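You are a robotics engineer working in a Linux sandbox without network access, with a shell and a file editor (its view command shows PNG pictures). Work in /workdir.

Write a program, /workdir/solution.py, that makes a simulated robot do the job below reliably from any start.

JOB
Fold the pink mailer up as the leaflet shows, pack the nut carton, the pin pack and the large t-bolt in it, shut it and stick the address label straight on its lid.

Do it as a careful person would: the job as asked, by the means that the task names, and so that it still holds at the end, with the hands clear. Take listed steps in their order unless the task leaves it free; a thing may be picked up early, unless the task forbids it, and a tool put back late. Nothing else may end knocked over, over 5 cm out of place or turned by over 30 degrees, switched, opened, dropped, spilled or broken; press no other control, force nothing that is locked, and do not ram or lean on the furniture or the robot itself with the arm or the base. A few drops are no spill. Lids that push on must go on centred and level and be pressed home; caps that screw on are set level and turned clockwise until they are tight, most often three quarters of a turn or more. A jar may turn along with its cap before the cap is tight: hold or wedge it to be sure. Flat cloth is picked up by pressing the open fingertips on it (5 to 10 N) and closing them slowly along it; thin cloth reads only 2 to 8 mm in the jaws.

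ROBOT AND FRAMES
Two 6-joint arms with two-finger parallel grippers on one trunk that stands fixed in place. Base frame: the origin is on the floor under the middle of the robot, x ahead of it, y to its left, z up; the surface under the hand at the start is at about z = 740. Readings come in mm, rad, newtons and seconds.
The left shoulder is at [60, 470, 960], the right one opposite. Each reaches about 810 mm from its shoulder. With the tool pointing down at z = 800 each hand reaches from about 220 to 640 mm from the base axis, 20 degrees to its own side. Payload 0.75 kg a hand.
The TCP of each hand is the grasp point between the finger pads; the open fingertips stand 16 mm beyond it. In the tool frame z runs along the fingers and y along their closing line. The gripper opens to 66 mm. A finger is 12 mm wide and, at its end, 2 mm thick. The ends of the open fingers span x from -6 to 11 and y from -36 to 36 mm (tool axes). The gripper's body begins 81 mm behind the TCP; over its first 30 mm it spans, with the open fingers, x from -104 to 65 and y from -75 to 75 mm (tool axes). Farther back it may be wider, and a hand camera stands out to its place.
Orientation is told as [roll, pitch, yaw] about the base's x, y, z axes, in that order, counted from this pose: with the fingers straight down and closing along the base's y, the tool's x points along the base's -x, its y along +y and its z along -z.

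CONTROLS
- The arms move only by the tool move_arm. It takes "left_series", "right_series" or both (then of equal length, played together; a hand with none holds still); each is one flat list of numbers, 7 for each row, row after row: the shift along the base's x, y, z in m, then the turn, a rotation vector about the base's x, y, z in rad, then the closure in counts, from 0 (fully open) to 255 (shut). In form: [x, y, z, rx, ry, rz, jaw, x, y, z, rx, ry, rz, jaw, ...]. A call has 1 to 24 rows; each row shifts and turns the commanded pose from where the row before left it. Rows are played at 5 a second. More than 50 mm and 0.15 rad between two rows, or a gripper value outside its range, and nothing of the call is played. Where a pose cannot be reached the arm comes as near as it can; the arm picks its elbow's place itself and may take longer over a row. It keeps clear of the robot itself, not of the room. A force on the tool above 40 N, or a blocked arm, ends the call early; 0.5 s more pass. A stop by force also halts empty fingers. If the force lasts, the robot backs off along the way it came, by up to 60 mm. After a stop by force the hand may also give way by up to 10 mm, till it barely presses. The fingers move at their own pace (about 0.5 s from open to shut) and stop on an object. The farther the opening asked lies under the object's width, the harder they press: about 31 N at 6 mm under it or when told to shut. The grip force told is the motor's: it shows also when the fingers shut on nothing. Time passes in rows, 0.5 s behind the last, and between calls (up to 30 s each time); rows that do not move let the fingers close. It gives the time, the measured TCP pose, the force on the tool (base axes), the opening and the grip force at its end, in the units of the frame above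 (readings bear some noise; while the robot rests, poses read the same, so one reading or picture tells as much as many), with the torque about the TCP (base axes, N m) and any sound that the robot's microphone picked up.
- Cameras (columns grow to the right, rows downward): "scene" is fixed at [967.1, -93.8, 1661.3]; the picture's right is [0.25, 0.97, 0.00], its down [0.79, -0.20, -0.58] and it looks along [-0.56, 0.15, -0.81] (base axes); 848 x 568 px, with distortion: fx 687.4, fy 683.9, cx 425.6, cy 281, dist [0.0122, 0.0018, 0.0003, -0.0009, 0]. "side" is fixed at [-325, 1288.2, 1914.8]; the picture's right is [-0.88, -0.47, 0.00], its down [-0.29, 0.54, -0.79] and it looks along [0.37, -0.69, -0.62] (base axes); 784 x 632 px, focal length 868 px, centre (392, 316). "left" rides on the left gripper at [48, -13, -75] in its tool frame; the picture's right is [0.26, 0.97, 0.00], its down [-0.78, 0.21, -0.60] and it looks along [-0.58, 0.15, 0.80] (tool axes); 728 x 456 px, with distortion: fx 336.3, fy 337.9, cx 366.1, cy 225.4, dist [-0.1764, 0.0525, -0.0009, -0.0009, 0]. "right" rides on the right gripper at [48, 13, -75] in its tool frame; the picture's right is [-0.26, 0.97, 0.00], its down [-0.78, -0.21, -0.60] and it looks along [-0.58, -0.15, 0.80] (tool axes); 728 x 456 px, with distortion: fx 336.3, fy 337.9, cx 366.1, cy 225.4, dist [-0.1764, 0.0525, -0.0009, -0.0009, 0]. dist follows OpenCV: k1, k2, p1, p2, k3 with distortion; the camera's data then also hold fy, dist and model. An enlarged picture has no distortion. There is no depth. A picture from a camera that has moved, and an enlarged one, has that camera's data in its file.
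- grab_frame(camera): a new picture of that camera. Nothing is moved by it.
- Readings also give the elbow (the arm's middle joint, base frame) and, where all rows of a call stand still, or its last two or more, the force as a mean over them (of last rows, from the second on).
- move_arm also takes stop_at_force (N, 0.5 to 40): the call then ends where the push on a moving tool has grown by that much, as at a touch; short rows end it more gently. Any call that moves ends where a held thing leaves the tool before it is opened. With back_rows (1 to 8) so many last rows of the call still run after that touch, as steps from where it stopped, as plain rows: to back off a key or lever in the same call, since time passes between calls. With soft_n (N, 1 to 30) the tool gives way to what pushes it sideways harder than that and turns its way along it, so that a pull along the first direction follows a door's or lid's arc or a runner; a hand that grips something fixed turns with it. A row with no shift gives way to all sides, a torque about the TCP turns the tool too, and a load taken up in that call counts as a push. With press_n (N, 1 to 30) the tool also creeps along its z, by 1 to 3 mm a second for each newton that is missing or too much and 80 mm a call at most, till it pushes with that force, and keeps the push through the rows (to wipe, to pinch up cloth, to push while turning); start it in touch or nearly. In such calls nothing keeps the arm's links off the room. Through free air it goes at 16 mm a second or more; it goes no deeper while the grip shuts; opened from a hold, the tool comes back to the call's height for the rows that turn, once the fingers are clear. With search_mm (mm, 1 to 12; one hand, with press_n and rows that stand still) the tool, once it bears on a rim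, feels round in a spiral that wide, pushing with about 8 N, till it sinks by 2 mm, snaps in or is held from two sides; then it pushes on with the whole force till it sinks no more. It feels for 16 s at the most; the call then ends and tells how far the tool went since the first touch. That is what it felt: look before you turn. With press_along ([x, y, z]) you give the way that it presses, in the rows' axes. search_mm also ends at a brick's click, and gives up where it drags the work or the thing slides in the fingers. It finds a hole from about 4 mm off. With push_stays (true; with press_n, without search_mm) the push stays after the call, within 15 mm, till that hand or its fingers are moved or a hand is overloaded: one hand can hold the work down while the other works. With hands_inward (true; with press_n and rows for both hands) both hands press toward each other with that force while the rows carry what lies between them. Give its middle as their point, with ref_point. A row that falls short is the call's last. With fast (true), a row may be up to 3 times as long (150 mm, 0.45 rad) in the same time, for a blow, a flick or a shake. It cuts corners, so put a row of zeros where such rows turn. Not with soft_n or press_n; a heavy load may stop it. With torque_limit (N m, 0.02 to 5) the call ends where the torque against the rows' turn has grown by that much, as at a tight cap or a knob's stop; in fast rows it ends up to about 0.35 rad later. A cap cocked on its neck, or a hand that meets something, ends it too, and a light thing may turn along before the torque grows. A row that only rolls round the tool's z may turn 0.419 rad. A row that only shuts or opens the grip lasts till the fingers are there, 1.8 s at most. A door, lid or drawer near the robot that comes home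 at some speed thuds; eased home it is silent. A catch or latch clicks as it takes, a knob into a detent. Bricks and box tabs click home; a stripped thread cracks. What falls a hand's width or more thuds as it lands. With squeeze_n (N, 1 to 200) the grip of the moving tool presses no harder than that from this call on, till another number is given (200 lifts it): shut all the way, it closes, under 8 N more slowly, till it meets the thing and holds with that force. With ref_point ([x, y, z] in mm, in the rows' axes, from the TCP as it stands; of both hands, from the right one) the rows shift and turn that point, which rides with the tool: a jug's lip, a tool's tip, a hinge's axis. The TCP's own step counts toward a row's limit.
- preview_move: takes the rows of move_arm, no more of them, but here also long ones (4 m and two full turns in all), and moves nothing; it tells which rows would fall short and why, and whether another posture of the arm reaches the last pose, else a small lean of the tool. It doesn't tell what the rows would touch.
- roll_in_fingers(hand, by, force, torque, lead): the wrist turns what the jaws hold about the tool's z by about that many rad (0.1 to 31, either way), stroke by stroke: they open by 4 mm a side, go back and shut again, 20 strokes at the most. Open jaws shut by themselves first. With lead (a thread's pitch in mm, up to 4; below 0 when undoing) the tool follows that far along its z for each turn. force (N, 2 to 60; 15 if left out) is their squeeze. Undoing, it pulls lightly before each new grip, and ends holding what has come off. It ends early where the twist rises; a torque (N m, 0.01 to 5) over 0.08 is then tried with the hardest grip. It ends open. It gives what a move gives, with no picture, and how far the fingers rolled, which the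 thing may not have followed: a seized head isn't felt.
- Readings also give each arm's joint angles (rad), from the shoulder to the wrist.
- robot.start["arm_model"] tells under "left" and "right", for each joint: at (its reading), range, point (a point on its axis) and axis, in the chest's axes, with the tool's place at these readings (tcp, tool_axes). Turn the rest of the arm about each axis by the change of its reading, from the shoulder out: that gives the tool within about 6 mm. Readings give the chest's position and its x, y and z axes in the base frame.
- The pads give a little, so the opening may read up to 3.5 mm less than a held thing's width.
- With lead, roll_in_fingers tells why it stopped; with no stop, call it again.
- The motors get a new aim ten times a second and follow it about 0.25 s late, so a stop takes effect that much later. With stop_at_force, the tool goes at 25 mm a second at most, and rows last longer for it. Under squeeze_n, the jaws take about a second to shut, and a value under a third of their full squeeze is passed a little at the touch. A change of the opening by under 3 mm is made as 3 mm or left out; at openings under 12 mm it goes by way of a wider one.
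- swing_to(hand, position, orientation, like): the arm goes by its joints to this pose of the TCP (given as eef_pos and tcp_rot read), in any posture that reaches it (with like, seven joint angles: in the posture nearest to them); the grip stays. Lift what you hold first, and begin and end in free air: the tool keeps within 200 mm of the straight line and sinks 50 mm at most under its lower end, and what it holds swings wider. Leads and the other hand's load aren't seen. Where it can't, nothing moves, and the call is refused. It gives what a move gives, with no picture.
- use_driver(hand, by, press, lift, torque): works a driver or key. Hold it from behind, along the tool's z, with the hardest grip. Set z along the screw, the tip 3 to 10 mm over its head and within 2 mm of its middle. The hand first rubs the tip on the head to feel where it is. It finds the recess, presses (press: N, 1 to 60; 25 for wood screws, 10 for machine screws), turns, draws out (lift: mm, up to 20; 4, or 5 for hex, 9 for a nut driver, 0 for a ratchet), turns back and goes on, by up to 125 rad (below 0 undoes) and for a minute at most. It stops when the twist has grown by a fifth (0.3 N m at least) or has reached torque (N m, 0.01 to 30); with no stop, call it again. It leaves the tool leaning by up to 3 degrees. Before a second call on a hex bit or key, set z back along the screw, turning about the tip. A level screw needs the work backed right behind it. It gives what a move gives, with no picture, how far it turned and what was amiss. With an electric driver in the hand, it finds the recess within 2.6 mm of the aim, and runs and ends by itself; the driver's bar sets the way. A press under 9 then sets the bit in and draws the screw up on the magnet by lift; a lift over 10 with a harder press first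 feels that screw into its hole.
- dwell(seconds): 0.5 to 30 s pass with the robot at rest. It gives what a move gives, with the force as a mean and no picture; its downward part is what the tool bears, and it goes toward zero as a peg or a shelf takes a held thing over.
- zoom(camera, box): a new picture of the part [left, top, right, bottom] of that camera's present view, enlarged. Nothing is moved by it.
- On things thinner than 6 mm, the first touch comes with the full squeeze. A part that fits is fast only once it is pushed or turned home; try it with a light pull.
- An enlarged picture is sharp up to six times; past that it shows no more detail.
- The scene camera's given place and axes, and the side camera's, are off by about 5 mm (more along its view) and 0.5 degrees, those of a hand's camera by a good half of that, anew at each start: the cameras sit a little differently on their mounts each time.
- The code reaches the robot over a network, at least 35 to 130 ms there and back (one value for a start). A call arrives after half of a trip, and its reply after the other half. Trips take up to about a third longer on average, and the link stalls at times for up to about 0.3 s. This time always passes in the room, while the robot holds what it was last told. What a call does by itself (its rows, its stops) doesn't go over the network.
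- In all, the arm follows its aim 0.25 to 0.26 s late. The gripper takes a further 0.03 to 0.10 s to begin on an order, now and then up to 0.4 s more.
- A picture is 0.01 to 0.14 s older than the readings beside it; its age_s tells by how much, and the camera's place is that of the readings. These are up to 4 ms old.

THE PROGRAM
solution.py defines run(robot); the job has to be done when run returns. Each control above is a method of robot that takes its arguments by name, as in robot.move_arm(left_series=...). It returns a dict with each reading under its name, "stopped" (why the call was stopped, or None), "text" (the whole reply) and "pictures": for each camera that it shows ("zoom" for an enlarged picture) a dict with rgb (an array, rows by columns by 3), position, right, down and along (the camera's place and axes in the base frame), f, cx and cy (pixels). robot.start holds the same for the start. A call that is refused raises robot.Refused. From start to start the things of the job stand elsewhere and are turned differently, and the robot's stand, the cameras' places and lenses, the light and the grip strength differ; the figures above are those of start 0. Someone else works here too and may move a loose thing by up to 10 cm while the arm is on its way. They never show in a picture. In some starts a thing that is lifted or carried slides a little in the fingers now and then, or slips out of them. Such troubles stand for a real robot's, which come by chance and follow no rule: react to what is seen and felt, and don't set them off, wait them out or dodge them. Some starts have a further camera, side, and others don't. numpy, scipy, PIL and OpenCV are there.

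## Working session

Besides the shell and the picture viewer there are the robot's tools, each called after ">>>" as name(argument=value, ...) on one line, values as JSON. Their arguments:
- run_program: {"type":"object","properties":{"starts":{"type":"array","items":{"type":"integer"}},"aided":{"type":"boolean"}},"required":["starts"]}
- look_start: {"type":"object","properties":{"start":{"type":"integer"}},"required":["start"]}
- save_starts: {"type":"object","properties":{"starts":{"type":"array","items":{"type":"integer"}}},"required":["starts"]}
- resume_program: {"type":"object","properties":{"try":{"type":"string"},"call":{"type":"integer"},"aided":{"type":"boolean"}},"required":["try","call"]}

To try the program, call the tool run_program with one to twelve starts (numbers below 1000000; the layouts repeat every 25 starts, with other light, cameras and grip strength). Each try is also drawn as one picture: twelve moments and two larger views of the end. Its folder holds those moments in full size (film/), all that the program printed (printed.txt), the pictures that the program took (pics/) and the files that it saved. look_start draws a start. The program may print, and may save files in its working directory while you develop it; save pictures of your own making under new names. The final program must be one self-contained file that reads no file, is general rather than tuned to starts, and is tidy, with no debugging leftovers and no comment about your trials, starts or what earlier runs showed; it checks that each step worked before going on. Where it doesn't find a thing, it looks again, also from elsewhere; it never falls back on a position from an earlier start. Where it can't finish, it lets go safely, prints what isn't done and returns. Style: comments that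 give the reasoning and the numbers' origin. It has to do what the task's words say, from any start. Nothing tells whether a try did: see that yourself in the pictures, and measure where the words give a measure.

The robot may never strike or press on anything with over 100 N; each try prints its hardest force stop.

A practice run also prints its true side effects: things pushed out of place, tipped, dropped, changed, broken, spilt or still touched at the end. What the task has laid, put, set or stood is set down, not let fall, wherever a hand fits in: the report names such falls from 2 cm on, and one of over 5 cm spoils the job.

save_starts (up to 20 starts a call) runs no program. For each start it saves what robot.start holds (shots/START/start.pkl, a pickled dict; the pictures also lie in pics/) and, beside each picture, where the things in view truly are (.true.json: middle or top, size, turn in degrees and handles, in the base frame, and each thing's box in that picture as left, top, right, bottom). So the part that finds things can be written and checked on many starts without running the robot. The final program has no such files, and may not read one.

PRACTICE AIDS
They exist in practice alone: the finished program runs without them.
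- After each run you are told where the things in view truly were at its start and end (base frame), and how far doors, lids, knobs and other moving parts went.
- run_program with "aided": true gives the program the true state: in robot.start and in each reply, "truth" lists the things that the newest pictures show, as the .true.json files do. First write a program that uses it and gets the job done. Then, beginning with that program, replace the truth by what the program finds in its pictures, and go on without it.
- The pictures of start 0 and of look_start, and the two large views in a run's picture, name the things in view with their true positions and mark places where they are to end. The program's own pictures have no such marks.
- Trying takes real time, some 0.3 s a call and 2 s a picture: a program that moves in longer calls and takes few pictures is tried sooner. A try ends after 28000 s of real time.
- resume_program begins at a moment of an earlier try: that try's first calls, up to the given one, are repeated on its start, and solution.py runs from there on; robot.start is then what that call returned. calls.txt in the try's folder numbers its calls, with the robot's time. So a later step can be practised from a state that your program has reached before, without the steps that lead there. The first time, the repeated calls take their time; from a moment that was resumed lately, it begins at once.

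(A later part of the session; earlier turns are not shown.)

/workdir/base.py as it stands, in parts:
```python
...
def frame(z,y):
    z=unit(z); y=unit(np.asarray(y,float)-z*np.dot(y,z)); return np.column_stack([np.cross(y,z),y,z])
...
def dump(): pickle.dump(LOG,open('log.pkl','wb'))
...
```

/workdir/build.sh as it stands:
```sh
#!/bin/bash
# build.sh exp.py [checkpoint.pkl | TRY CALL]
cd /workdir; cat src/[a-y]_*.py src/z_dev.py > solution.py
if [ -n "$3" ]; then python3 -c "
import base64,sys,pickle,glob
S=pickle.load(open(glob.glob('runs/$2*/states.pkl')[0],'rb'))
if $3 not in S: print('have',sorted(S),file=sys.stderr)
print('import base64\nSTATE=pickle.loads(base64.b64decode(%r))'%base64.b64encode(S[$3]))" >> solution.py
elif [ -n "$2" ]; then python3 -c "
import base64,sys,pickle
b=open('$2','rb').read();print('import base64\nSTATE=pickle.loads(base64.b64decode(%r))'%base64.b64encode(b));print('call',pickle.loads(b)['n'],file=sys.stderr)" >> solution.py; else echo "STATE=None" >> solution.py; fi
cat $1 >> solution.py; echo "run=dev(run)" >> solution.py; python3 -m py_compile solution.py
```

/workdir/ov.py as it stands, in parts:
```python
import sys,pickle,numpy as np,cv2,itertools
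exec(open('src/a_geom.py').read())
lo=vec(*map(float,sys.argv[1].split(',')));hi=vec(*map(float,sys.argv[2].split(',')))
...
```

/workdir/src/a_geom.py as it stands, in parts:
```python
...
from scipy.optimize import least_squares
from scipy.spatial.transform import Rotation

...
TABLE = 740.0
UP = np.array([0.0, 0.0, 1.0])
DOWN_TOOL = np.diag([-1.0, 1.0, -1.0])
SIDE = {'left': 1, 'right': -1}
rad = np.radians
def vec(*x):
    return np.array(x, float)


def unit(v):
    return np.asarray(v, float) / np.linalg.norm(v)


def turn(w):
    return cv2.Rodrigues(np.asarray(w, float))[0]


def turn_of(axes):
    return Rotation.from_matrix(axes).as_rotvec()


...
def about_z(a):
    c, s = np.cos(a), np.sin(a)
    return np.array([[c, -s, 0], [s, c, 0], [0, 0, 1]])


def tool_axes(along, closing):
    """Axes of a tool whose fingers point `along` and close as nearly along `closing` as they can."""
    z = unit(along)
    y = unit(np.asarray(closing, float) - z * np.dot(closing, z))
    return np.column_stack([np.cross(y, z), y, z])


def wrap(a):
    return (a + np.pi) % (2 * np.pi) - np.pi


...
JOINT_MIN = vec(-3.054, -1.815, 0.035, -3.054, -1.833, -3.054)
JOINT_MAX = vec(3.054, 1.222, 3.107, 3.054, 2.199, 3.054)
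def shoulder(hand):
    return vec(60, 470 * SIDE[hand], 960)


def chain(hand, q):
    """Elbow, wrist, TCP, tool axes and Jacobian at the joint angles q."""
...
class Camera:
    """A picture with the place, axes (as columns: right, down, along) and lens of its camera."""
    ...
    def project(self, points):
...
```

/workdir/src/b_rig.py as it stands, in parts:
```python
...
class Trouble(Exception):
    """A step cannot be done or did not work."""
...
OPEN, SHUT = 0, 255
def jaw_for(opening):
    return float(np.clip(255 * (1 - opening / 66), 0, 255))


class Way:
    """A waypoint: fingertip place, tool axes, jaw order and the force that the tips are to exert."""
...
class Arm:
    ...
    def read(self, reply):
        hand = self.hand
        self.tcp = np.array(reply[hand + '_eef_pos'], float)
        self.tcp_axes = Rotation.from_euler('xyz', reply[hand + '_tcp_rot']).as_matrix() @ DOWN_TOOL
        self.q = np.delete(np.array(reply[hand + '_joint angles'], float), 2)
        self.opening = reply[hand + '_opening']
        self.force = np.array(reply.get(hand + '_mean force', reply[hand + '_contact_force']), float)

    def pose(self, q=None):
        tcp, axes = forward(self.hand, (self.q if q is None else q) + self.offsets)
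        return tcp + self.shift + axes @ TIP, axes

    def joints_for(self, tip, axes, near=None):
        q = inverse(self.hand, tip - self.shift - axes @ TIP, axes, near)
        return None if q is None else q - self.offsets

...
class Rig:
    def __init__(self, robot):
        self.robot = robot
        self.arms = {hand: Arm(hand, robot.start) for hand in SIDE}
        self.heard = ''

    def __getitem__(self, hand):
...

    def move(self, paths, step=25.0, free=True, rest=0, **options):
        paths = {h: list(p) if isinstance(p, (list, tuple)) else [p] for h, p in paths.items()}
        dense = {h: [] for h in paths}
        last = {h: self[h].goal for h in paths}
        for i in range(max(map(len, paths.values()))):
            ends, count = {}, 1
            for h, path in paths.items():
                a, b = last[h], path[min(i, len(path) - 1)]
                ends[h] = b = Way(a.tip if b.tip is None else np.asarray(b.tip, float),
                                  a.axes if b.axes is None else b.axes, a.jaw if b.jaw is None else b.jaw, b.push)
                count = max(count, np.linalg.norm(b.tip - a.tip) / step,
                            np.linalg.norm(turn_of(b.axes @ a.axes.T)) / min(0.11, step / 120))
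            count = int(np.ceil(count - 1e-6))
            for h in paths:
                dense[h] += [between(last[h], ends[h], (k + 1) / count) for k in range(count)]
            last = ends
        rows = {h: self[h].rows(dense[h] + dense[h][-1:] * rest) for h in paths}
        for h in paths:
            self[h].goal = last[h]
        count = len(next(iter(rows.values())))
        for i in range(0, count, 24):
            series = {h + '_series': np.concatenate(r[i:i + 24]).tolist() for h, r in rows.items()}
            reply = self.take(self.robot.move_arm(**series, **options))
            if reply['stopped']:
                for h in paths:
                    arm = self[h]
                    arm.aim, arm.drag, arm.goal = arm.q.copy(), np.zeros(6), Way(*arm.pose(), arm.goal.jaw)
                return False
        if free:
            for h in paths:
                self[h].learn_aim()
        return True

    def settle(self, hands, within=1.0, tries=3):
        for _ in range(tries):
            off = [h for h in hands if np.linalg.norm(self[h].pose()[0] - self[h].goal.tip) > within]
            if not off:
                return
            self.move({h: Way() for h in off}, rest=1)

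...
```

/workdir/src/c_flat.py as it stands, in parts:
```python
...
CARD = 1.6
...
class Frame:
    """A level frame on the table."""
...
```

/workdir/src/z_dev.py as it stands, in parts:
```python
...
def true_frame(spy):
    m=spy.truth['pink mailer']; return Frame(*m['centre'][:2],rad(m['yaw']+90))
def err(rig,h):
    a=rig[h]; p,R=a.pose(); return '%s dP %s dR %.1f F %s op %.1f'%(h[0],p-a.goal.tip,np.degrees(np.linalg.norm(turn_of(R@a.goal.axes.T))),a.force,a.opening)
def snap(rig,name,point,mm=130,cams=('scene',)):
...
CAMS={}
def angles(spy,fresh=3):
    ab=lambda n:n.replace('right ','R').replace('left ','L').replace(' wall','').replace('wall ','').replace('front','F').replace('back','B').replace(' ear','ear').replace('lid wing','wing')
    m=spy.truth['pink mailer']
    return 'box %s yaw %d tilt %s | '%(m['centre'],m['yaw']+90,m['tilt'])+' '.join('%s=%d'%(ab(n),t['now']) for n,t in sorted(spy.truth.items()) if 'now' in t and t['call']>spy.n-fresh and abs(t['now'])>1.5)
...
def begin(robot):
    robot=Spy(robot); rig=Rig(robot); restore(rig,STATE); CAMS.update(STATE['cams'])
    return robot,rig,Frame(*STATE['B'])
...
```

View /workdir/v/a.png

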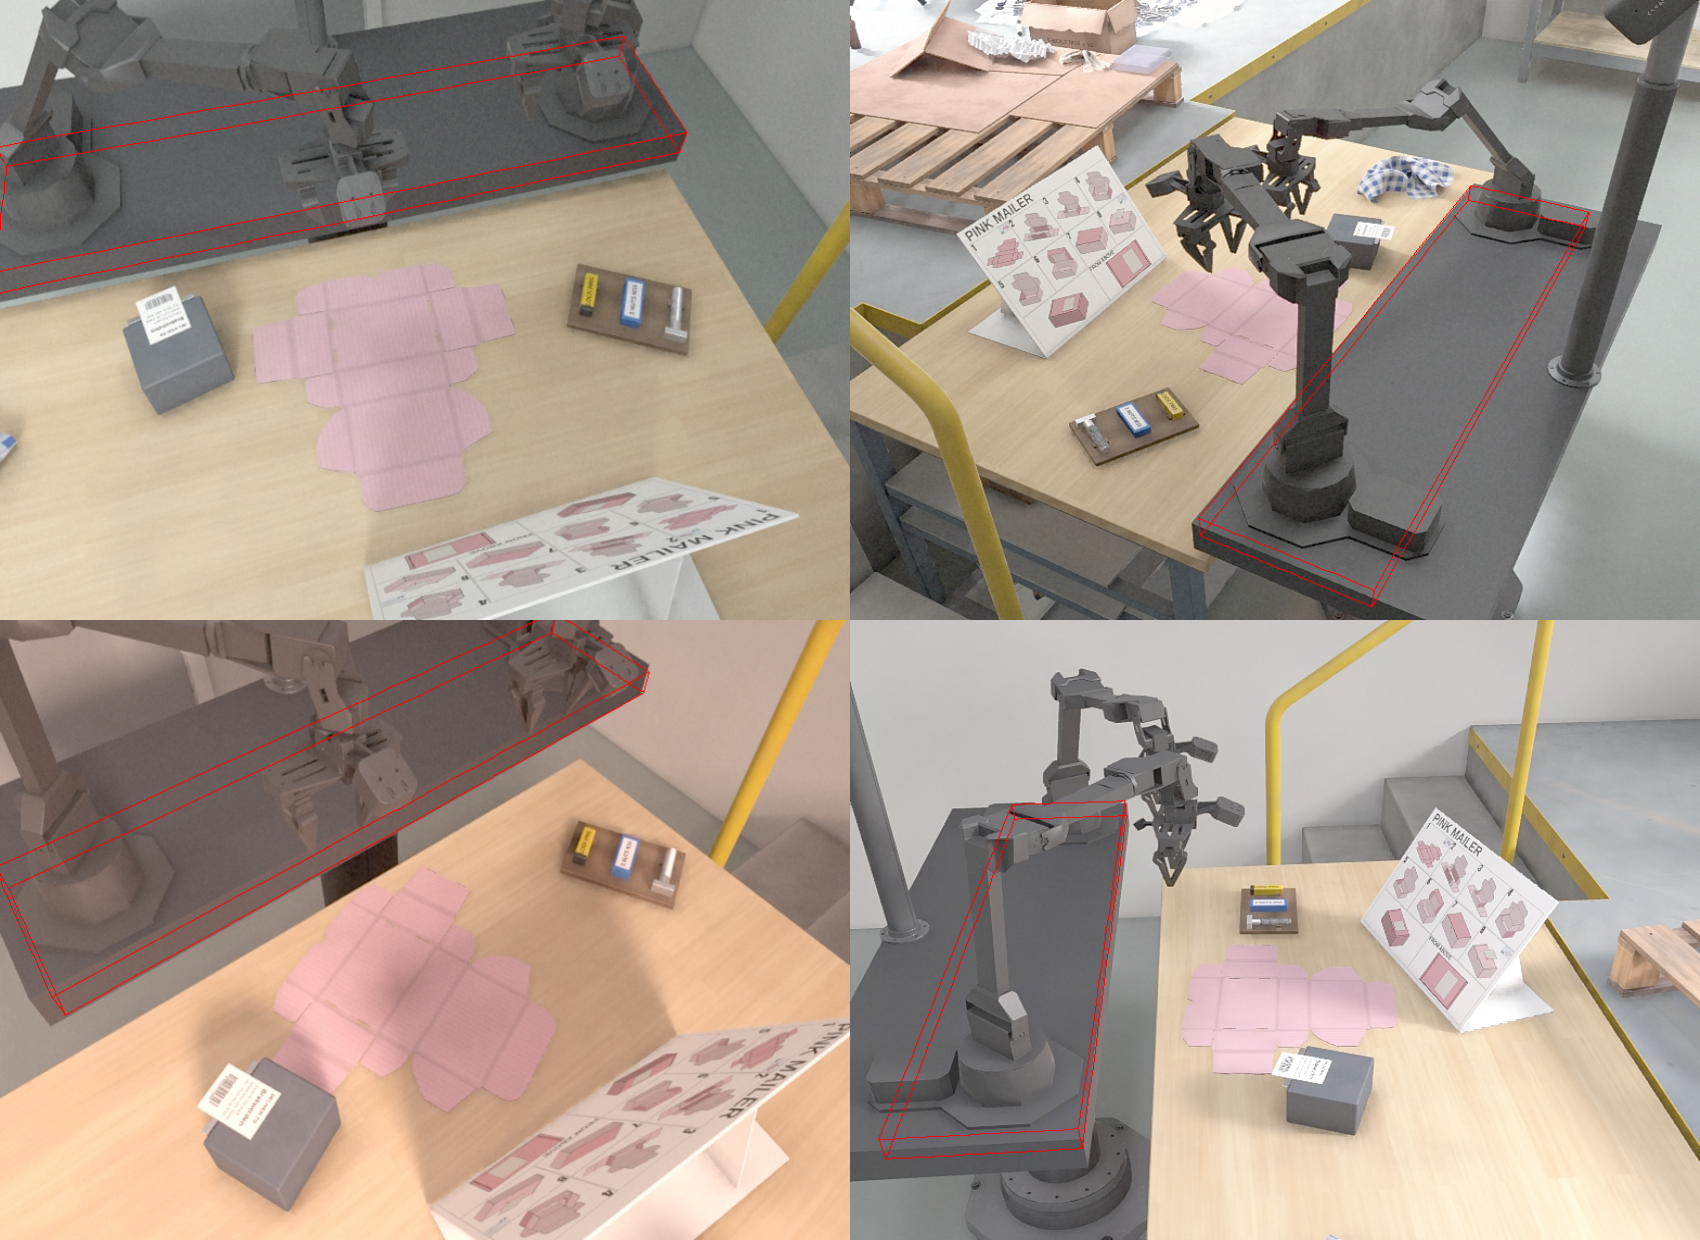

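```bash
cd /workdir
cat > hp.py <<'E'
def run(robot):
    robot,rig,B=begin(robot); out=[]
    c=Camera(CAMS['scene']); h='left'; a=rig[h]
    tip=vec(430,120,900); d=unit(tip-c.place); z=unit(np.cross(d,vec(1,.25,0))); z=z if z[1]<0 else -z
    z=unit(vec(0.1,-.9,-.45)); z=unit(z-d*(z@d))
    for k,(cl,j) in enumerate(((d,SHUT),(np.cross(d,z),SHUT),(np.cross(d,z),OPEN))):
        Rs=[tool_axes(z,cl*s) for s in(1,-1)]; R=min(Rs,key=lambda R:np.linalg.norm(turn_of(R@a.goal.axes.T)))
        rig.move({h:Way(tip,R,j)},rest=2)
        u=c.project(tip-110*z); r=robot.zoom(camera='scene',box=[int(u[0]-150),int(u[1]-100),int(u[0]+150),int(u[1]+100)])
        out.append((r['pictures']['zoom'],a.pose(),a.opening))
    pickle.dump(out,open('hp.pkl','wb'))
E
./build.sh hp.py cp0_cal.pkl
```

```text
call 26
```

>>> resume_program(try="008_start0", call=26, aided=true)

```text
start 0: the program ran to its end; ended at 41 s after 6 calls; force stops 0; side effects: none; picture: runs/017_start0/film.png
truly, at the start (base frame, mm): pink mailer middle [361.0, 2.0, 741.0], turned -93.0 degrees; nut carton middle [427.0, 401.0, 760.0], turned 60.0 degrees; pink mailer inside top [365.0, 2.0, 742.0], turned -93.0 degrees; pin pack middle [395.0, 338.0, 761.0], turned 60.0 degrees; large t-bolt middle [462.0, 461.0, 760.0], turned 60.0 degrees; address label middle [299.0, -318.0, 815.0], turned -76.0 degrees; pink mailer front wall middle [279.0, 7.0, 741.0], turned to 0.0 degrees (shut 90.0, open 0.0); pink mailer right outer wall middle [355.0, -112.0, 741.0], turned to -0.0 degrees (shut 90.0, open 0.0); pink mailer back wall middle [444.0, -2.0, 741.0], turned to -0.0 degrees (shut 90.0, open 0.0); pink mailer right front ear middle [275.0, -100.0, 741.0], turned to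 -0.0 degrees (shut 90.0, open 0.0); pink mailer right wall top middle [353.0, -144.0, 741.0], turned to 0.0 degrees (shut 90.0, open 0.0); pink mailer right back ear middle [436.0, -108.0, 741.0], turned to 0.0 degrees (shut 90.0, open 0.0); pink mailer right inner wall middle [352.0, -174.0, 741.0], turned to 0.0 degrees (shut 90.0, open 0.0); pink mailer left outer wall middle [367.0, 117.0, 741.0], turned to -0.0 degrees (shut 90.0, open 0.0); pink mailer left front ear middle [286.0, 113.0, 741.0], turned to -0.0 degrees (shut 90.0, open 0.0); pink mailer left back ear middle [447.0, 105.0, 741.0], turned to 0.0 degrees (shut 90.0, open 0.0)
truly, at the end (base frame, mm): pink mailer middle [361.0, 2.0, 741.0], turned -93.0 degrees; nut carton middle [427.0, 401.0, 760.0], turned 60.0 degrees; pink mailer inside top [365.0, 2.0, 742.0], turned -93.0 degrees; pin pack middle [395.0, 338.0, 761.0], turned 60.0 degrees; large t-bolt middle [462.0, 461.0, 760.0], turned 60.0 degrees; address label middle [299.0, -318.0, 815.0], turned -76.0 degrees; pink mailer left back ear middle [447.0, 105.0, 741.0], turned to 0.0 degrees (shut 90.0, open 0.0); pink mailer left wall top middle [369.0, 149.0, 741.0], turned to 0.0 degrees (shut 90.0, open 0.0); pink mailer left outer wall middle [367.0, 117.0, 741.0], turned to -0.0 degrees (shut 90.0, open 0.0); pink mailer left inner wall middle [370.0, 179.0, 741.0], turned to 0.0 degrees (shut 90.0, open 0.0); pink mailer left lid wing middle [531.0, 93.0, 741.0], turned to 0.0 degrees (shut 90.0, open 0.0); label feeder middle [341.0, -308.0, 777.0], turned -76.0 degrees; pink mailer back wall middle [444.0, -2.0, 741.0], turned to -0.0 degrees (shut 90.0, open 0.0); pink mailer left front ear middle [286.0, 113.0, 741.0],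 turned to -0.0 degrees (shut 90.0, open 0.0); pink mailer lid middle [525.0, -6.0, 741.0], turned to 0.0 degrees (shut 90.0, open 0.0); pink mailer front wall middle [279.0, 7.0, 741.0], turned to 0.0 degrees (shut 90.0, open 0.0)
truly, parts that move: pink mailer front wall turns from 90 (shut) to 0 (open) degrees: 0 at the start, 0 to 0 on the way, 0 at the end; pink mailer right outer wall turns from 90 (shut) to 0 (open) degrees: -0 at the start, -0 to -0 on the way, -0 at the end; pink mailer back wall turns from 90 (shut) to 0 (open) degrees: -0 at the start, -0 to -0 on the way, -0 at the end; pink mailer right front ear turns from 90 (shut) to 0 (open) degrees: -0 at the start, -0 to -0 on the way, -0 at the end; pink mailer right wall top turns from 90 (shut) to 0 (open) degrees: 0 at the start, 0 to 0 on the way, 0 at the end; pink mailer right back ear turns from 90 (shut) to 0 (open) degrees: 0 at the start, 0 to 0 on the way, 0 at the end; pink mailer right inner wall turns from 90 (shut) to 0 (open) degrees: 0 at the start, 0 to 0 on the way, 0 at the end; pink mailer left outer wall turns from 90 (shut) to 0 (open) degrees: -0 at the start, -0 to -0 on the way, -0 at the end
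last call 32
```

```bash
cd /workdir && cat > hp2.py <<'E'
import pickle,glob
exec(open('src/a_geom.py').read())
ims=[]
for k,(p,(tip,R),op) in enumerate(pickle.load(open(sorted(glob.glob('runs/*/hp.pkl'))[-1],'rb'))):
    c=Camera(p);w,d=np.meshgrid(np.arange(-130,130,.4),np.arange(280,-20,-.4))
    P=tip+w[...,None]*R[:,0 if k==0 else 1]-d[...,None]*R[:,2]
    im=cv2.remap(((c.rgb[...,::-1]/255.)**.5*255).astype('u1'),*c.project(P).astype('f4').transpose(2,0,1),1)
    for x in range(-120,121,20): cv2.line(im,(int((x+130)/.4),0),(int((x+130)/.4),750),(0,160,0) if x else (0,0,255));cv2.putText(im,str(x),(int((x+130)/.4),740),0,.4,(0,0,0))
    for x in range(0,281,20): cv2.line(im,(0,int((280-x)/.4)),(650,int((280-x)/.4)),(0,160,0));cv2.putText(im,str(x),(0,int((280-x)/.4)),0,.4,(0,0,0))
    ims.append(im)
cv2.imwrite('v/a.png',np.hstack(ims))
E
python3 hp2.py
```

```text
(no output)
```

View /workdir/v/a.png

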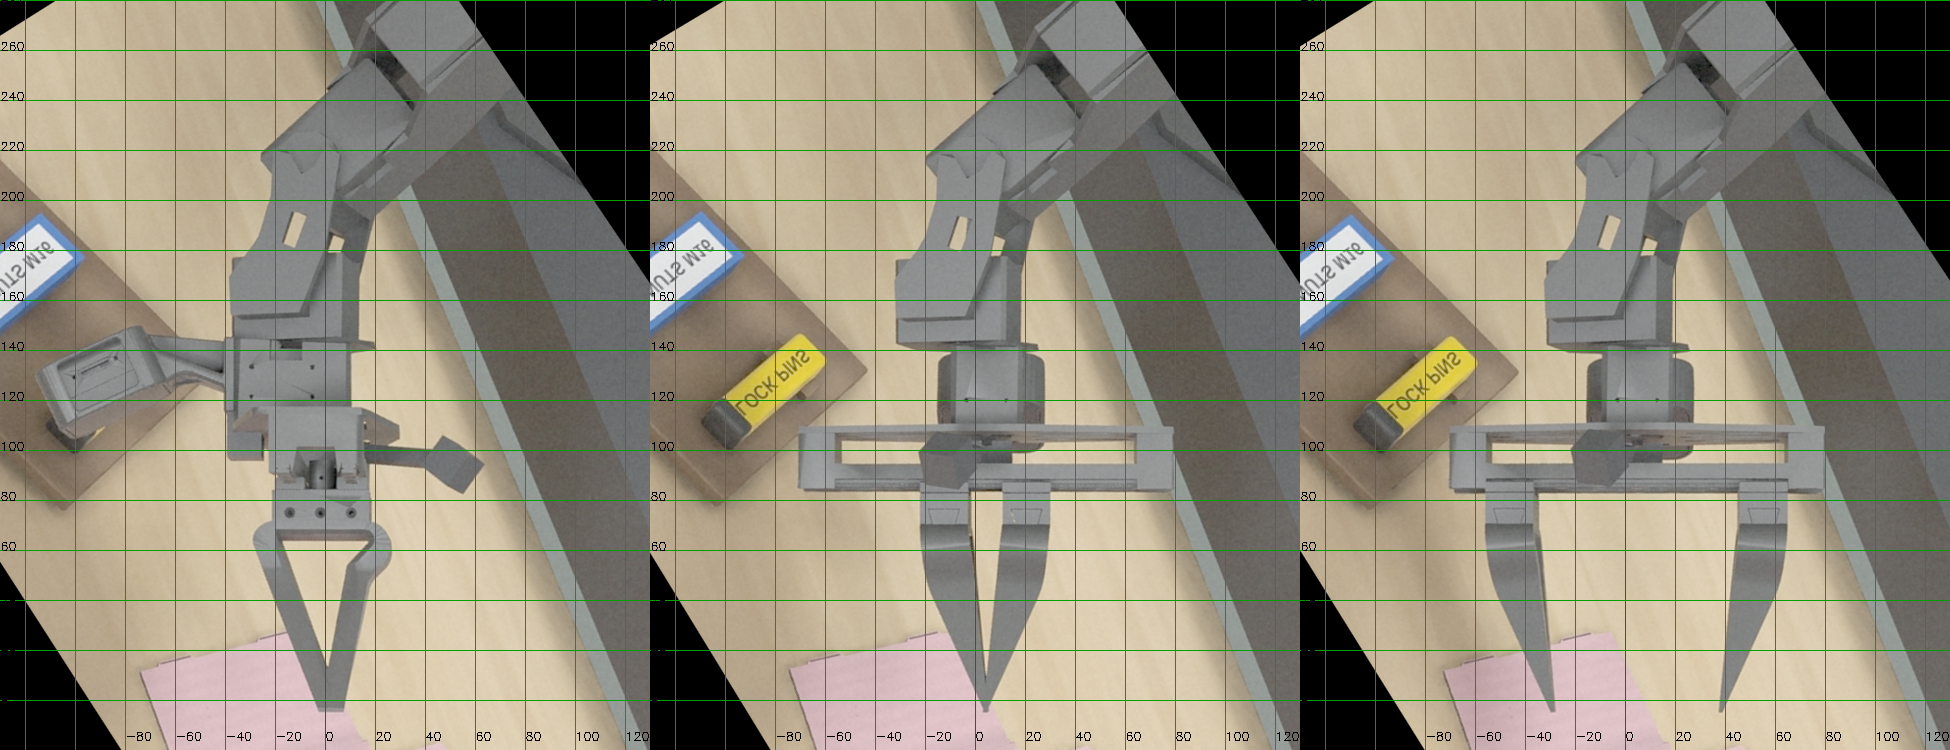

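```bash
cd /workdir
cat > src/d_mailer.py <<'E'


# ---------------------------------------------------------------------------------------------
# The mailer as a tree of flat panels, measured on pictures of the blank. u points from the middle
# of the base to the lid, v to the left. An angle is 0 where a panel lies flat with its parent.
# ---------------------------------------------------------------------------------------------
def mirrored(half):
    return half + [(u, -v) for u, v in half[::-1]]


def make_panels():
    """name: (parent, point on the crease, direction from the crease outward, outline)"""
    panels = {
        'base': (None, (0, 0), (1, 0), mirrored([(-53.5, 85.5), (53.5, 85.5)])),
        'front': ('base', (-53.5, 0), (-1, 0), mirrored([(-101.3, 0.1), (-104.4, 7.4), (-111.8, 10.5), (-111.8, 83.7),
                                                         (-53.5, 83.7)])),
        'back': ('base', (53.5, 0), (1, 0), mirrored([(53.5, 83.7), (111.5, 83.7)])),
        'lid': ('back', (111.5, 0), (1, 0), mirrored([(111.5, 77.5), (215.5, 77.5)])),
        'flap': ('lid', (215.5, 0), (1, 0), mirrored([(215.5, 73.5), (246.5, 73.5), (255, 71.8), (262, 67),
                                                      (266.8, 60), (268.5, 51.5)]))}
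    ear = [(56, 83.7), (56, 128.7), (60, 132.7), (94.5, 132.7), (108.8, 107), (110, 83.7)]
    for side, s in SIDE.items():
        for name, parent, u, v, outline in (
                ('front ear', 'front', -78, 83.7, [(-u, v) for u, v in ear]),
                ('back ear', 'back', 78, 83.7, ear),
                ('outer', 'base', 0, 85.5, [(-54.7, 85.5), (-54.7, 143), (54.7, 143), (54.7, 85.5)]),
                ('top', side + ' outer', 0, 143, [(-52, 143), (-51.5, 148), (51.5, 148), (52, 143)]),
                ('inner', side + ' top', 0, 148, [(-51.5, 148), (-48.3, 204.8), (48.3, 204.8), (51.5, 148)]),
                ('wing', 'lid', 175, 77.5, [(113, 77.5), (113.5, 80), (116.5, 92), (124, 103.5), (134, 113),
                                            (145, 120.5), (157, 127.3), (193.7, 127.3), (211.5, 77.5)])):
            panels[f'{side} {name}'] = (parent, (u, s * v), (0, s), [(u, s * v) for u, v in outline])
    return panels


PANELS = make_panels()


def along_lines(corners, step, closed=True):
    corners = np.asarray(corners, float)
    ends = zip(corners, np.roll(corners, -1, 0) if closed else corners[1:])
    return np.vstack([np.linspace(a, b, int(np.linalg.norm(b - a) / step) + 1, endpoint=False) for a, b in ends])


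def flat(points):
    """Places (u, v) on the blank as points in the middle of the card's thickness."""
    points = np.asarray(points, float)
    return np.concatenate([points, np.full(points.shape[:-1] + (1,), CARD / 2)], -1)


RIMS = {name: flat(along_lines(panel[3], 12)) for name, panel in PANELS.items()}


class Mailer:
    def __init__(self, frame, angles=None):
        self.frame = frame
        self.angles = dict(angles or dict.fromkeys(PANELS, 0.0))

    def bent(self, changes):
        return Mailer(self.frame, {**self.angles, **changes})

    def placing(self, name):
        """Rotation and shift that take a panel from the flat blank to where it is."""
        parent, point, out, _ = PANELS[name]
        if parent is None:
            return self.frame.axes, self.frame.origin
        axes, origin = self.placing(parent)
        bend = turn(np.cross(vec(*out, 0), UP) * rad(self.angles[name]))
        return axes @ bend, origin + axes @ (flat(point) - bend @ flat(point))

    def point(self, name, points):
        axes, origin = self.placing(name)
        return origin + np.asarray(points, float) @ axes.T

    def cloud(self, leave_out=()):
        """Points on the rims of the panels, as far as they stand up from the table."""
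        points = np.vstack([self.point(name, RIMS[name]) for name in PANELS if name not in leave_out])
        return points[points[:, 2] > TABLE + 5]
E
cat > src/e_plan.py <<'E'


# ---------------------------------------------------------------------------------------------
# Keeping clear. The hand is a set of solids measured on pictures of it, in the tool's x, its y and
# the distance behind the fingertips. Everything else is a cloud of points.
# ---------------------------------------------------------------------------------------------
HAND_BLOCKS = np.array([[(-25, -75, 87), (22, 75, 115)],  # rail
                        [(20, -25, 87), (64, 25, 110)],  # camera
                        [(-116, -23, 104), (-25, 23, 155)],  # bracket opposite the camera
                        [(-38, -36, 115), (36, 36, 245)]], float)  # wrist
FOREARM_RADIUS = 38.0
# The plate that the arms stand on overhangs the table up to x = 170.
PLATE = np.array([(x, y, z) for x, z in ((170, 775), (170, 803), (170, 833), (140, 833), (105, 833), (70, 833))
                  for y in range(-590, 591, 20)], float)


def finger_size(depth):
    return np.minimum(5.5 + 0.36 * depth, 28), np.minimum(1.5 + 0.45 * depth, 26)


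def block_rims(low, high, step):
    (x0, y0, z0), (x1, y1, z1) = low, high
    ring = along_lines([(x0, y0), (x0, y1), (x1, y1), (x1, y0)], step)
    return np.vstack([np.column_stack([ring, np.full(len(ring), z)]) for z in np.linspace(z0, z1, int((z1 - z0) / 35) + 2)])


BODY_POINTS = np.vstack([block_rims(*block, 26) for block in HAND_BLOCKS])


def opening_at(jaw):
    return 66 * (1 - jaw / 255)


def hand_points(way):
    half = opening_at(way.jaw) / 2
    fingers = [(i * finger_size(d)[0], j * (half + finger_size(d)[1]), d)
               for d in (0, 14, 28, 42, 56, 70) for i in (-1, 0, 1) for j in (-1, 1)]
    return way.tip + (np.vstack([fingers, BODY_POINTS]) * (1, 1, -1)) @ way.axes.T


def hand_gap(way, points, fingers=True):
    """The least distance from the hand to the points; below 0 where one lies inside it."""
    p = (points - way.tip) @ way.axes * (1, 1, -1)
    p = p[(np.abs(p - (-26, 0, 122)) < (140, 125, 175)).all(1)]
    if not len(p):
        return 50.0
    out = np.maximum(HAND_BLOCKS[:, None, 0] - p, p - HAND_BLOCKS[:, None, 1])
    gap = (np.linalg.norm(out.clip(0), axis=2) + out.max(2).clip(max=0)).min()
    if fingers:
        wide, thick = finger_size(p[:, 2])
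        gap = min(gap, np.max([0.94 * (np.abs(p[:, 0]) - wide), -p[:, 2], p[:, 2] - 88,
                               0.91 * (np.abs(p[:, 1]) - opening_at(way.jaw) / 2 - thick)], 0).min())
    return min(gap, 50.0)


class Posed:
    """An arm at a waypoint."""

    def __init__(self, arm, way, q):
        self.way, self.q = way, q
        elbow, wrist = chain(arm.hand, q + arm.offsets)[:2]
        self.forearm = np.linspace(wrist, elbow, 9) + arm.shift
        self.points = hand_points(way)

    def gap_to(self, points, fingers=True):
        if not len(points):
            return 50.0
        return min(hand_gap(self.way, points, fingers), cdist(self.forearm, points).min() - FOREARM_RADIUS)

    def gap_to_arm(self, other):
        return min(self.gap_to(other.points), other.gap_to(self.points),
                   cdist(self.forearm, other.forearm).min() - 2 * FOREARM_RADIUS)


def posed_now(arm):
    return Posed(arm, Way(*arm.pose(), arm.goal.jaw), arm.q)


def lack(have, want):
    """0 where there is as much as wanted, 1 where there is none; it goes on rising from there."""
    return (max(want - have, 0) / want) ** 2


def follow(arm, ways):
    """The arm at each of the waypoints, and a cost for the worst posture; None where it cannot follow."""
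    best = None
    first = arm.joints_for(ways[0].tip, ways[0].axes)
    if first is None:
        return None
    for flipped in (False, True):
        near = np.r_[first[:3], wrap(first[3] + np.pi * flipped), first[4], wrap(first[5] + np.pi * flipped)]
        if abs(near[3]) > 2.2:
            continue
        path, cost = [], 0.0
        for way in ways:
            q = arm.joints_for(way.tip, way.axes, near)
            if q is None or (q < JOINT_MIN + 0.08).any() or (q > JOINT_MAX - 0.08).any():
                break
            # A straight wrist or elbow makes the joints race; a wrist that is bent back sags.
            cost = max(cost, 6 * lack(abs(q[4]), 0.45) + 6 * lack(q[2] - 0.25, 0.55) + 0.3 * (q[4] < 0)
                       + 0.05 * q[3] ** 2 + 0.01 * q[5] ** 2)
            path.append(q)
            near = q
        else:
            if best is None or cost < best[1]:
                best = path, cost
    return best and ([Posed(arm, way, q) for way, q in zip(ways, best[0])], best[1])


class Choice:
    def __init__(self, cost, option, poses):
        self.cost, self.option, self.poses = cost, option, poses


def choose(rig, hand, options, stroke, card=(), others=(), limit=6.0):
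    """The cheapest of the options (cost, option) for a stroke, given as stroke(option) -> waypoints.
    Cost is added for a poor posture and for coming near the table, the things on it, the given
    points of card and the given poses of the other arm."""
    best, arm = None, rig[hand]
    for cost, option in sorted(options, key=lambda o: o[0]):
        if cost >= limit:
            break
        followed = follow(arm, stroke(option))
        if followed is None:
            continue
        poses, posture = followed
        cost += posture
        if cost < limit:
            cost += 8 * lack(min(p.points[36:, 2].min() for p in poses) - TABLE, 15)
            cost += 8 * lack(min(p.gap_to(rig.room) for p in poses), 15)
        if cost < limit and len(card):
            cost += 2 * lack(min(p.gap_to(card) for p in poses), 8)
        if cost < limit and others:
            cost += 8 * lack(min(p.gap_to_arm(o) for p in poses for o in others), 25)
        if cost < limit:
            best, limit = Choice(cost, option, poses), cost
    return best


def other_hand(hand):
    return 'left' if hand == 'right' else 'right'


def home(arm):
    """Out of the way: high up on its own side."""
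    tip = vec(340, 300 * SIDE[arm.hand], 985)
    axes = about_z(-0.54 * SIDE[arm.hand]) @ DOWN_TOOL
    return arm.joints_for(tip, axes)


def travel(rig, hand, q, jaw=None, card=()):
    """Goes to the joint angles q through free air: straight in the joints where that is clear, else
    by way of higher places."""
    arm, other = rig[hand], posed_now(rig[other_hand(hand)])
    jaw = arm.goal.jaw if jaw is None else jaw
    start = arm.joints_for(arm.goal.tip, arm.goal.axes, arm.q)
    start = arm.q if start is None else start

    def raised(q, by):
        tip, axes = arm.pose(q)
        for inward in (0.3, 0.7, 1.2):
            up = arm.joints_for(tip + by * (UP + inward * unit((shoulder(hand) - tip) * (0.3, 1, 0))), axes, q)
            if up is not None and (up > JOINT_MIN + 0.05).all() and (up < JOINT_MAX - 0.05).all():
                return up
        return q

    def poses_on(corners):
        poses = []
        for a, b in zip(corners, corners[1:]):
            (p0, a0), (p1, a1) = arm.pose(a), arm.pose(b)
            count = int(max(np.linalg.norm(p1 - p0) / 30, (np.abs(b - a) * (19, 19, 14, 9, 9, 9)).max())) + 1
            poses += [Posed(arm, Way(*arm.pose(x), jaw), x) for x in np.linspace(a, b, count + 1)[1:]]
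        return poses

    def gaps(p):
        return vec(p.points[:, 2].min() - TABLE, p.gap_to(rig.room), p.gap_to_arm(other) - 10, p.gap_to(card) + 8)

    wanted = np.minimum(20, np.minimum(*[gaps(Posed(arm, Way(*arm.pose(x), jaw), x)) for x in (start, q)]) - 2)
    routes = [[], [raised(start, 50), raised(q, 50)], [raised(start, 120), raised(q, 120)],
              [raised(start, 100), home(arm), raised(q, 100)], [raised(start, 190), raised(q, 190)]]
    best = None
    for route in routes:
        poses = poses_on([start, *route, q])
        spare = min((gaps(p) - wanted).min() for p in poses)
        if best is None or spare > best[0]:
            best = spare, poses
        if spare >= 0:
            break
    if best[0] < -12:
        raise Trouble(f'there is no clear way for the {hand} hand')
    rig.move({hand: [p.way for p in best[1]]}, step=48, firm=True)


def go_home(rig, hand, card=()):
    travel(rig, hand, home(rig[hand]), card=card)
E
cat > src/f_fold.py <<'E'


# ---------------------------------------------------------------------------------------------
# Folding.
# ---------------------------------------------------------------------------------------------
def leaning_axes(lean, closing):
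    """Tool axes with the hand's body leaning over by the level vector `lean` (its length in rad)."""
    return tool_axes(-turn(np.cross(UP, lean)) @ UP, closing)


def finger_way(point, axes, finger, opening, order=None, push=None):
    """The waypoint that sets the lower corner of one fingertip (+1 or -1 along the tool's y) at a point."""
    corner = axes[:, 1] * finger * opening / 2 - axes[:, 0] * 5.5 * np.clip(axes[2, 0] / 0.05, -1, 1)
    return Way(point - corner, axes, jaw_for(opening if order is None else order), push)


def backed_off(way, by):
    return Way(way.tip + by * UP, way.axes, way.jaw)


def plan_hold(rig, hand, mailer, spots, card, others):
    """A way of pressing the shut fingertips on one of the spots (u, v) of the flat card."""
    def stroke(option):
        spot, lean, bearing, yaw = option
        point = mailer.frame(*spot, CARD)
        toward = about_z(bearing) @ unit((shoulder(hand) - point) * (1, 1, 0))
        way = finger_way(point, leaning_axes(lean * toward, about_z(yaw) @ toward), 0, 0)
        return [backed_off(way, 40), way]

    options = [(0.15 * i + 0.6 * lean ** 2 + 0.2 * bearing ** 2, (spot, lean, bearing, yaw))
               for i, spot in enumerate(spots) for lean in (0.15, 0.35, 0.55, 0.75) for bearing in (-0.9, -0.45, 0, 0.45, 0.9)
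               for yaw in np.arange(8) * np.pi / 4]
    return choose(rig, hand, options, stroke, card, others)


def hold(rig, hand, plan, card, force=20):
    above, down = plan.poses
    travel(rig, hand, above.q, SHUT, card)
    rig.move({hand: backed_off(down.way, 6)}, step=15)
    rig.settle([hand], 2.5, 1)
    rig.move({hand: [down.way, Way(push=-force * UP)]}, step=4, free=False, rest=1)


def let_go(rig, hand, by=40):
    goal = rig[hand].goal
    rig.move({hand: [Way(), backed_off(goal, 8)]}, step=4, free=False)
    rig.move({hand: backed_off(goal, by)})


class Crease:
    """The circle on which the edge of a flat panel swings up, through a place `along` its crease."""

    def __init__(self, mailer, name, length, along=0.0):
        _, point, out, _ = PANELS[name]
        self.out = mailer.frame.way(*out, 0)
        self.line = np.cross(UP, self.out)
        self.origin = mailer.frame(flat(point)) + along * self.line
        self.length = length

    def ray(self, angle):
        return self.out * np.cos(rad(angle)) + UP * np.sin(rad(angle))

    def at(self, angle, inset):
        return self.origin + (self.length - inset) * self.ray(angle)


def fold_ways(crease, flip, sideways, end, opening=50, inset=12, lean=0.1, last_lean=0.1):
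    """Waypoints for raising a flat panel with the inner face of one finger. Card is too thin to get
    under, so the finger stands on the table, pushes on the cut edge and takes it up by friction.
    The edge creeps off the fingertip near 25 degrees, but the panel then stays a few mm off the
    table; the second time the edge sits well on the finger and is swept over."""
    def way(point, gap, order=None, push=None, tilt=lean):
        axes = leaning_axes(tilt * crease.out + sideways * crease.line, flip * crease.out)
        return finger_way(point, axes, flip, gap, order, push)

    foot = crease.at(0, -3) - 0.5 * UP
    narrow = opening - 16
    land = [way(foot + 40 * UP, opening), way(foot + 5 * UP, opening)]
    meet = [way(foot, opening, push=-2 * UP)] + [way(foot, opening, opening - by, -UP) for by in (8, 16)]
    lift = [way(crease.at(a, 2), narrow, push=-6 * crease.ray(a)) for a in (0, 2, 5, 10, 15, 21)]
    drop = [way(crease.at(21, 2), narrow), way(foot + 16 * UP, opening)]
    sweep = []
    for a in np.r_[0, 3, np.linspace(10, end, int(end / 9))]:
        sweep.append(way(crease.at(a, np.interp(a, (15, 60), (2, inset))) + np.interp(a, (120, 180), (0, CARD / 2)) * UP,
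                         np.interp(a, (40, 120), (narrow, 22)), push=-np.interp(a, (25, 60), (4, 0)) * crease.ray(a),
                         tilt=np.interp(a, (20, 140), (lean, last_lean))))
    back = [way(crease.at(a, inset), 22, tilt=last_lean) for a in np.linspace(end - 10, 0.42 * end, 6)]
    return land, meet, lift, drop, sweep, back + [backed_off(back[-1], 40)]


def fold_flat(rig, hand, mailer, name, length, places, end, spots, **shape):
    card = mailer.cloud()

    def ways(option):
        along, flip, sideways, last_lean = option
        return fold_ways(Crease(mailer, name, length, along), flip, sideways, end, last_lean=last_lean, **shape)

    def stroke(option):
        land, meet, _, _, sweep, back = ways(option)
        return [land[0], meet[0], *sweep[-1:3:-4][::-1], back[-1]]

    options = [(0.1 * i + 2 * sideways ** 2 + last_lean ** 2, (along, flip, sideways, last_lean))
               for i, along in enumerate(places) for flip in (1, -1) for sideways in (-0.5, -0.25, 0, 0.25, 0.5)
               for last_lean in (0.1, 0.3, 0.5)]
    holder = other_hand(hand)
    work = choose(rig, hand, options, stroke, card)
    swept = np.vstack([mailer.bent({name: a}).cloud() for a in np.linspace(30, end, 5)])
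    grip = work and plan_hold(rig, holder, mailer, spots, swept, work.poses)
    if not grip:
        raise Trouble(f'the hands cannot get at the {name}')
    print(name, work.option, round(work.cost, 2), grip.option, round(grip.cost, 2))
    land, meet, lift, drop, sweep, back = ways(work.option)
    hold(rig, holder, grip, card)
    travel(rig, hand, work.poses[0].q, land[0].jaw, card)
    for part in (lift + drop, sweep):
        rig.move({hand: land[1]}, step=12)
        rig.settle([hand])
        rig.move({hand: meet}, step=9, free=False)
        rig.move({hand: part}, step=12, free=False, rest=1)
        DBG(rig, name)
    rig.move({hand: back}, step=15)
    let_go(rig, holder)
E
python3 - <<'E'
import re
p='/workdir/src/a_geom.py';s=open(p).read()
s=s.replace("from scipy.spatial.transform","from scipy.spatial.distance import cdist\nfrom scipy.spatial.transform");open(p,'w').write(s)
p='/workdir/src/b_rig.py';s=open(p).read()
s=s.replace("        self.heard = ''\n","        self.room = PLATE\n")
s=s.replace("free=True, rest=0, **options","free=True, rest=0, firm=True, **options")
s=s.replace("min(0.11, step / 120))","min(0.135, step / 120))")
s=s.replace("""arm.goal.jaw)
                return False""","""arm.goal.jaw)
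                if firm:
                    raise Trouble(f"a move was stopped: {reply['stopped']}")
                return False""")
open(p,'w').write(s)
E
cat >> src/z_dev.py <<'E'

TN={'front':'front wall','back':'back wall','lid':'lid','flap':'tuck flap'}
for _s in SIDE: TN.update({_s+' front ear':_s+' front ear',_s+' back ear':_s+' back ear',_s+' outer':_s+' outer wall',_s+' top':_s+' wall top',_s+' inner':_s+' inner wall',_s+' wing':_s+' lid wing'})
def true_mailer(spy,old=None):
    A=dict(old.angles) if old else dict.fromkeys(PANELS,0.)
    for k,n in TN.items():
        if n in spy.truth: A[k]=spy.truth[n]['now']
    m=spy.truth['pink mailer']; return Mailer(Frame(*m['centre'][:2],rad(m['yaw']+90)),A)
def DBG(rig,name,mm=150,cams=('scene',),at=(0,0,30)):
    spy=rig.robot; snap(rig,name.replace(' ','-'),true_frame(spy)(*at),mm,cams); print('  ',spy.n,name,angles(spy,len(cams)),'|',err(rig,'left'),err(rig,'right'))
def dev_room(rig):
    T=rig.robot.truth; pts=[PLATE]
    if 'address label' in T:
        t=T['address label']; F=Frame(*t['centre'][:2],rad(t['yaw'])); pts.append(F(block_rims((-60,-40,0),(60,102,76),15)))
    rig.room=np.vstack(pts)
E
cat > e14.py <<'E'
def run(robot):
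    robot,rig,B=begin(robot); robot.grab_frame(camera='scene'); dev_room(rig)
    M=Mailer(B); print(list(robot.truth))
    def after(n):
        nonlocal M
        DBG(rig,n+' done'); M=true_mailer(robot,M); print('t',robot.t)
    fold_flat(rig,'left',M,'front',58.3,(-35,-55),177,[(30,-20),(30,-50),(80,-30)]);after('front')
    for h,s in SIDE.items():
        fold_flat(rig,h,M,h+' back ear',49,(0,),177,[(10,-20*s),(10,-50*s),(130,-30*s)],inset=10);after('ear')
    for h in SIDE: go_home(rig,h,M.cloud())
    after('all')
E
./build.sh e14.py cp0_cal.pkl
```

```text
call 26
```

>>> resume_program(try="008_start0", call=26, aided=true)

```text
start 0: the program crashed; ended at 31 s after 1 calls; force stops 0; side effects: none; picture: runs/018_start0/film.png
truly, at the start (base frame, mm): pink mailer middle [361.0, 2.0, 741.0], turned -93.0 degrees; nut carton middle [427.0, 401.0, 760.0], turned 60.0 degrees; pink mailer inside top [365.0, 2.0, 742.0], turned -93.0 degrees; pin pack middle [395.0, 338.0, 761.0], turned 60.0 degrees; large t-bolt middle [462.0, 461.0, 760.0], turned 60.0 degrees; address label middle [299.0, -318.0, 815.0], turned -76.0 degrees; pink mailer front wall middle [279.0, 7.0, 741.0], turned to 0.0 degrees (shut 90.0, open 0.0); pink mailer right outer wall middle [355.0, -112.0, 741.0], turned to -0.0 degrees (shut 90.0, open 0.0); pink mailer back wall middle [444.0, -2.0, 741.0], turned to -0.0 degrees (shut 90.0, open 0.0); pink mailer right front ear middle [275.0, -100.0, 741.0], turned to -0.0 degrees (shut 90.0, open 0.0); pink mailer right wall top middle [353.0, -144.0, 741.0], turned to 0.0 degrees (shut 90.0, open 0.0); pink mailer right back ear middle [436.0, -108.0, 741.0], turned to 0.0 degrees (shut 90.0, open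 0.0); pink mailer right inner wall middle [352.0, -174.0, 741.0], turned to 0.0 degrees (shut 90.0, open 0.0); pink mailer left outer wall middle [367.0, 117.0, 741.0], turned to -0.0 degrees (shut 90.0, open 0.0); pink mailer left front ear middle [286.0, 113.0, 741.0], turned to -0.0 degrees (shut 90.0, open 0.0); pink mailer left back ear middle [447.0, 105.0, 741.0], turned to 0.0 degrees (shut 90.0, open 0.0)
truly, at the end (base frame, mm): pink mailer middle [361.0, 2.0, 741.0], turned -93.0 degrees; nut carton middle [427.0, 401.0, 760.0], turned 60.0 degrees; pink mailer inside top [365.0, 2.0, 742.0], turned -93.0 degrees; pin pack middle [395.0, 338.0, 761.0], turned 60.0 degrees; large t-bolt middle [462.0, 461.0, 760.0], turned 60.0 degrees; address label middle [299.0, -318.0, 815.0], turned -76.0 degrees; label feeder middle [341.0, -308.0, 777.0], turned -76.0 degrees; sample board middle [427.0, 401.0, 749.0], turned 60.0 degrees; pink mailer right inner wall middle [352.0, -174.0, 741.0], turned to 0.0 degrees (shut 90.0, open 0.0); pink mailer left inner wall middle [370.0, 179.0, 741.0], turned to 0.0 degrees (shut 90.0, open 0.0); pink mailer right wall top middle [353.0, -144.0, 741.0], turned to 0.0 degrees (shut 90.0, open 0.0); pink mailer left wall top middle [369.0, 149.0, 741.0], turned to 0.0 degrees (shut 90.0, open 0.0); pink mailer left front ear middle [286.0, 113.0, 741.0], turned to -0.0 degrees (shut 90.0, open 0.0); pink mailer left outer wall middle [367.0, 117.0, 741.0], turned to -0.0 degrees (shut 90.0, open 0.0); pink mailer right outer wall middle [355.0, -112.0, 741.0], turned to -0.0 degrees (shut 90.0, open 0.0); pink mailer right front ear middle [275.0, -100.0, 741.0], turned to -0.0 degrees (shut 90.0, open 0.0)
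truly, parts that move: pink mailer front wall turns from 90 (shut) to 0 (open) degrees: 0 at the start, 0 to 0 on the way, 0 at the end; pink mailer right outer wall turns from 90 (shut) to 0 (open) degrees: -0 at the start, -0 to -0 on the way, -0 at the end; pink mailer back wall turns from 90 (shut) to 0 (open) degrees: -0 at the start, -0 to -0 on the way, -0 at the end; pink mailer right front ear turns from 90 (shut) to 0 (open) degrees: -0 at the start, -0 to -0 on the way, -0 at the end; pink mailer right wall top turns from 90 (shut) to 0 (open) degrees: 0 at the start, 0 to 0 on the way, 0 at the end; pink mailer right back ear turns from 90 (shut) to 0 (open) degrees: 0 at the start, 0 to 0 on the way, 0 at the end; pink mailer right inner wall turns from 90 (shut) to 0 (open) degrees: 0 at the start, 0 to 0 on the way, 0 at the end; pink mailer left outer wall turns from 90 (shut) to 0 (open) degrees: -0 at the start, -0 to -0 on the way, -0 at the end
['pink mailer', 'nut carton', 'inside', 'pin pack', 'large t-bolt', 'address label', 'label feeder', 'sample board', 'right inner wall', 'left inner wall', 'right wall top', 'left wall top', 'left front ear', 'left outer wall', 'right outer wall', 'right front ear']
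front (-35, -1, 0, 0.1) 0.01 ((80, -30), 0.75, 0.9, np.float64(0.0)) 1.19
Traceback (most recent call last):
  File "solution.py", line 888, in run
    try: f(robot)
         ~^^^^^^^
  File "solution.py", line 918, in run
    fold_flat(rig,'left',M,'front',58.3,(-35,-55),177,[(30,-20),(30,-50),(80,-30)]);after('front')
    ~~~~~~~~~^^^^^^^^^^^^^^^^^^^^^^^^^^^^^^^^^^^^^^^^^^^^^^^^^^^^^^^^^^^^^^^^^^^^^^
  File "solution.py", line 811, in fold_flat
    hold(rig, holder, grip, card)
    ~~~~^^^^^^^^^^^^^^^^^^^^^^^^^
  File "solution.py", line 876, in hold
    low=abs(R[2,0])*5.5
            ~^^^^^
IndexError: index 2 is out of bounds for axis 0 with size 0
```

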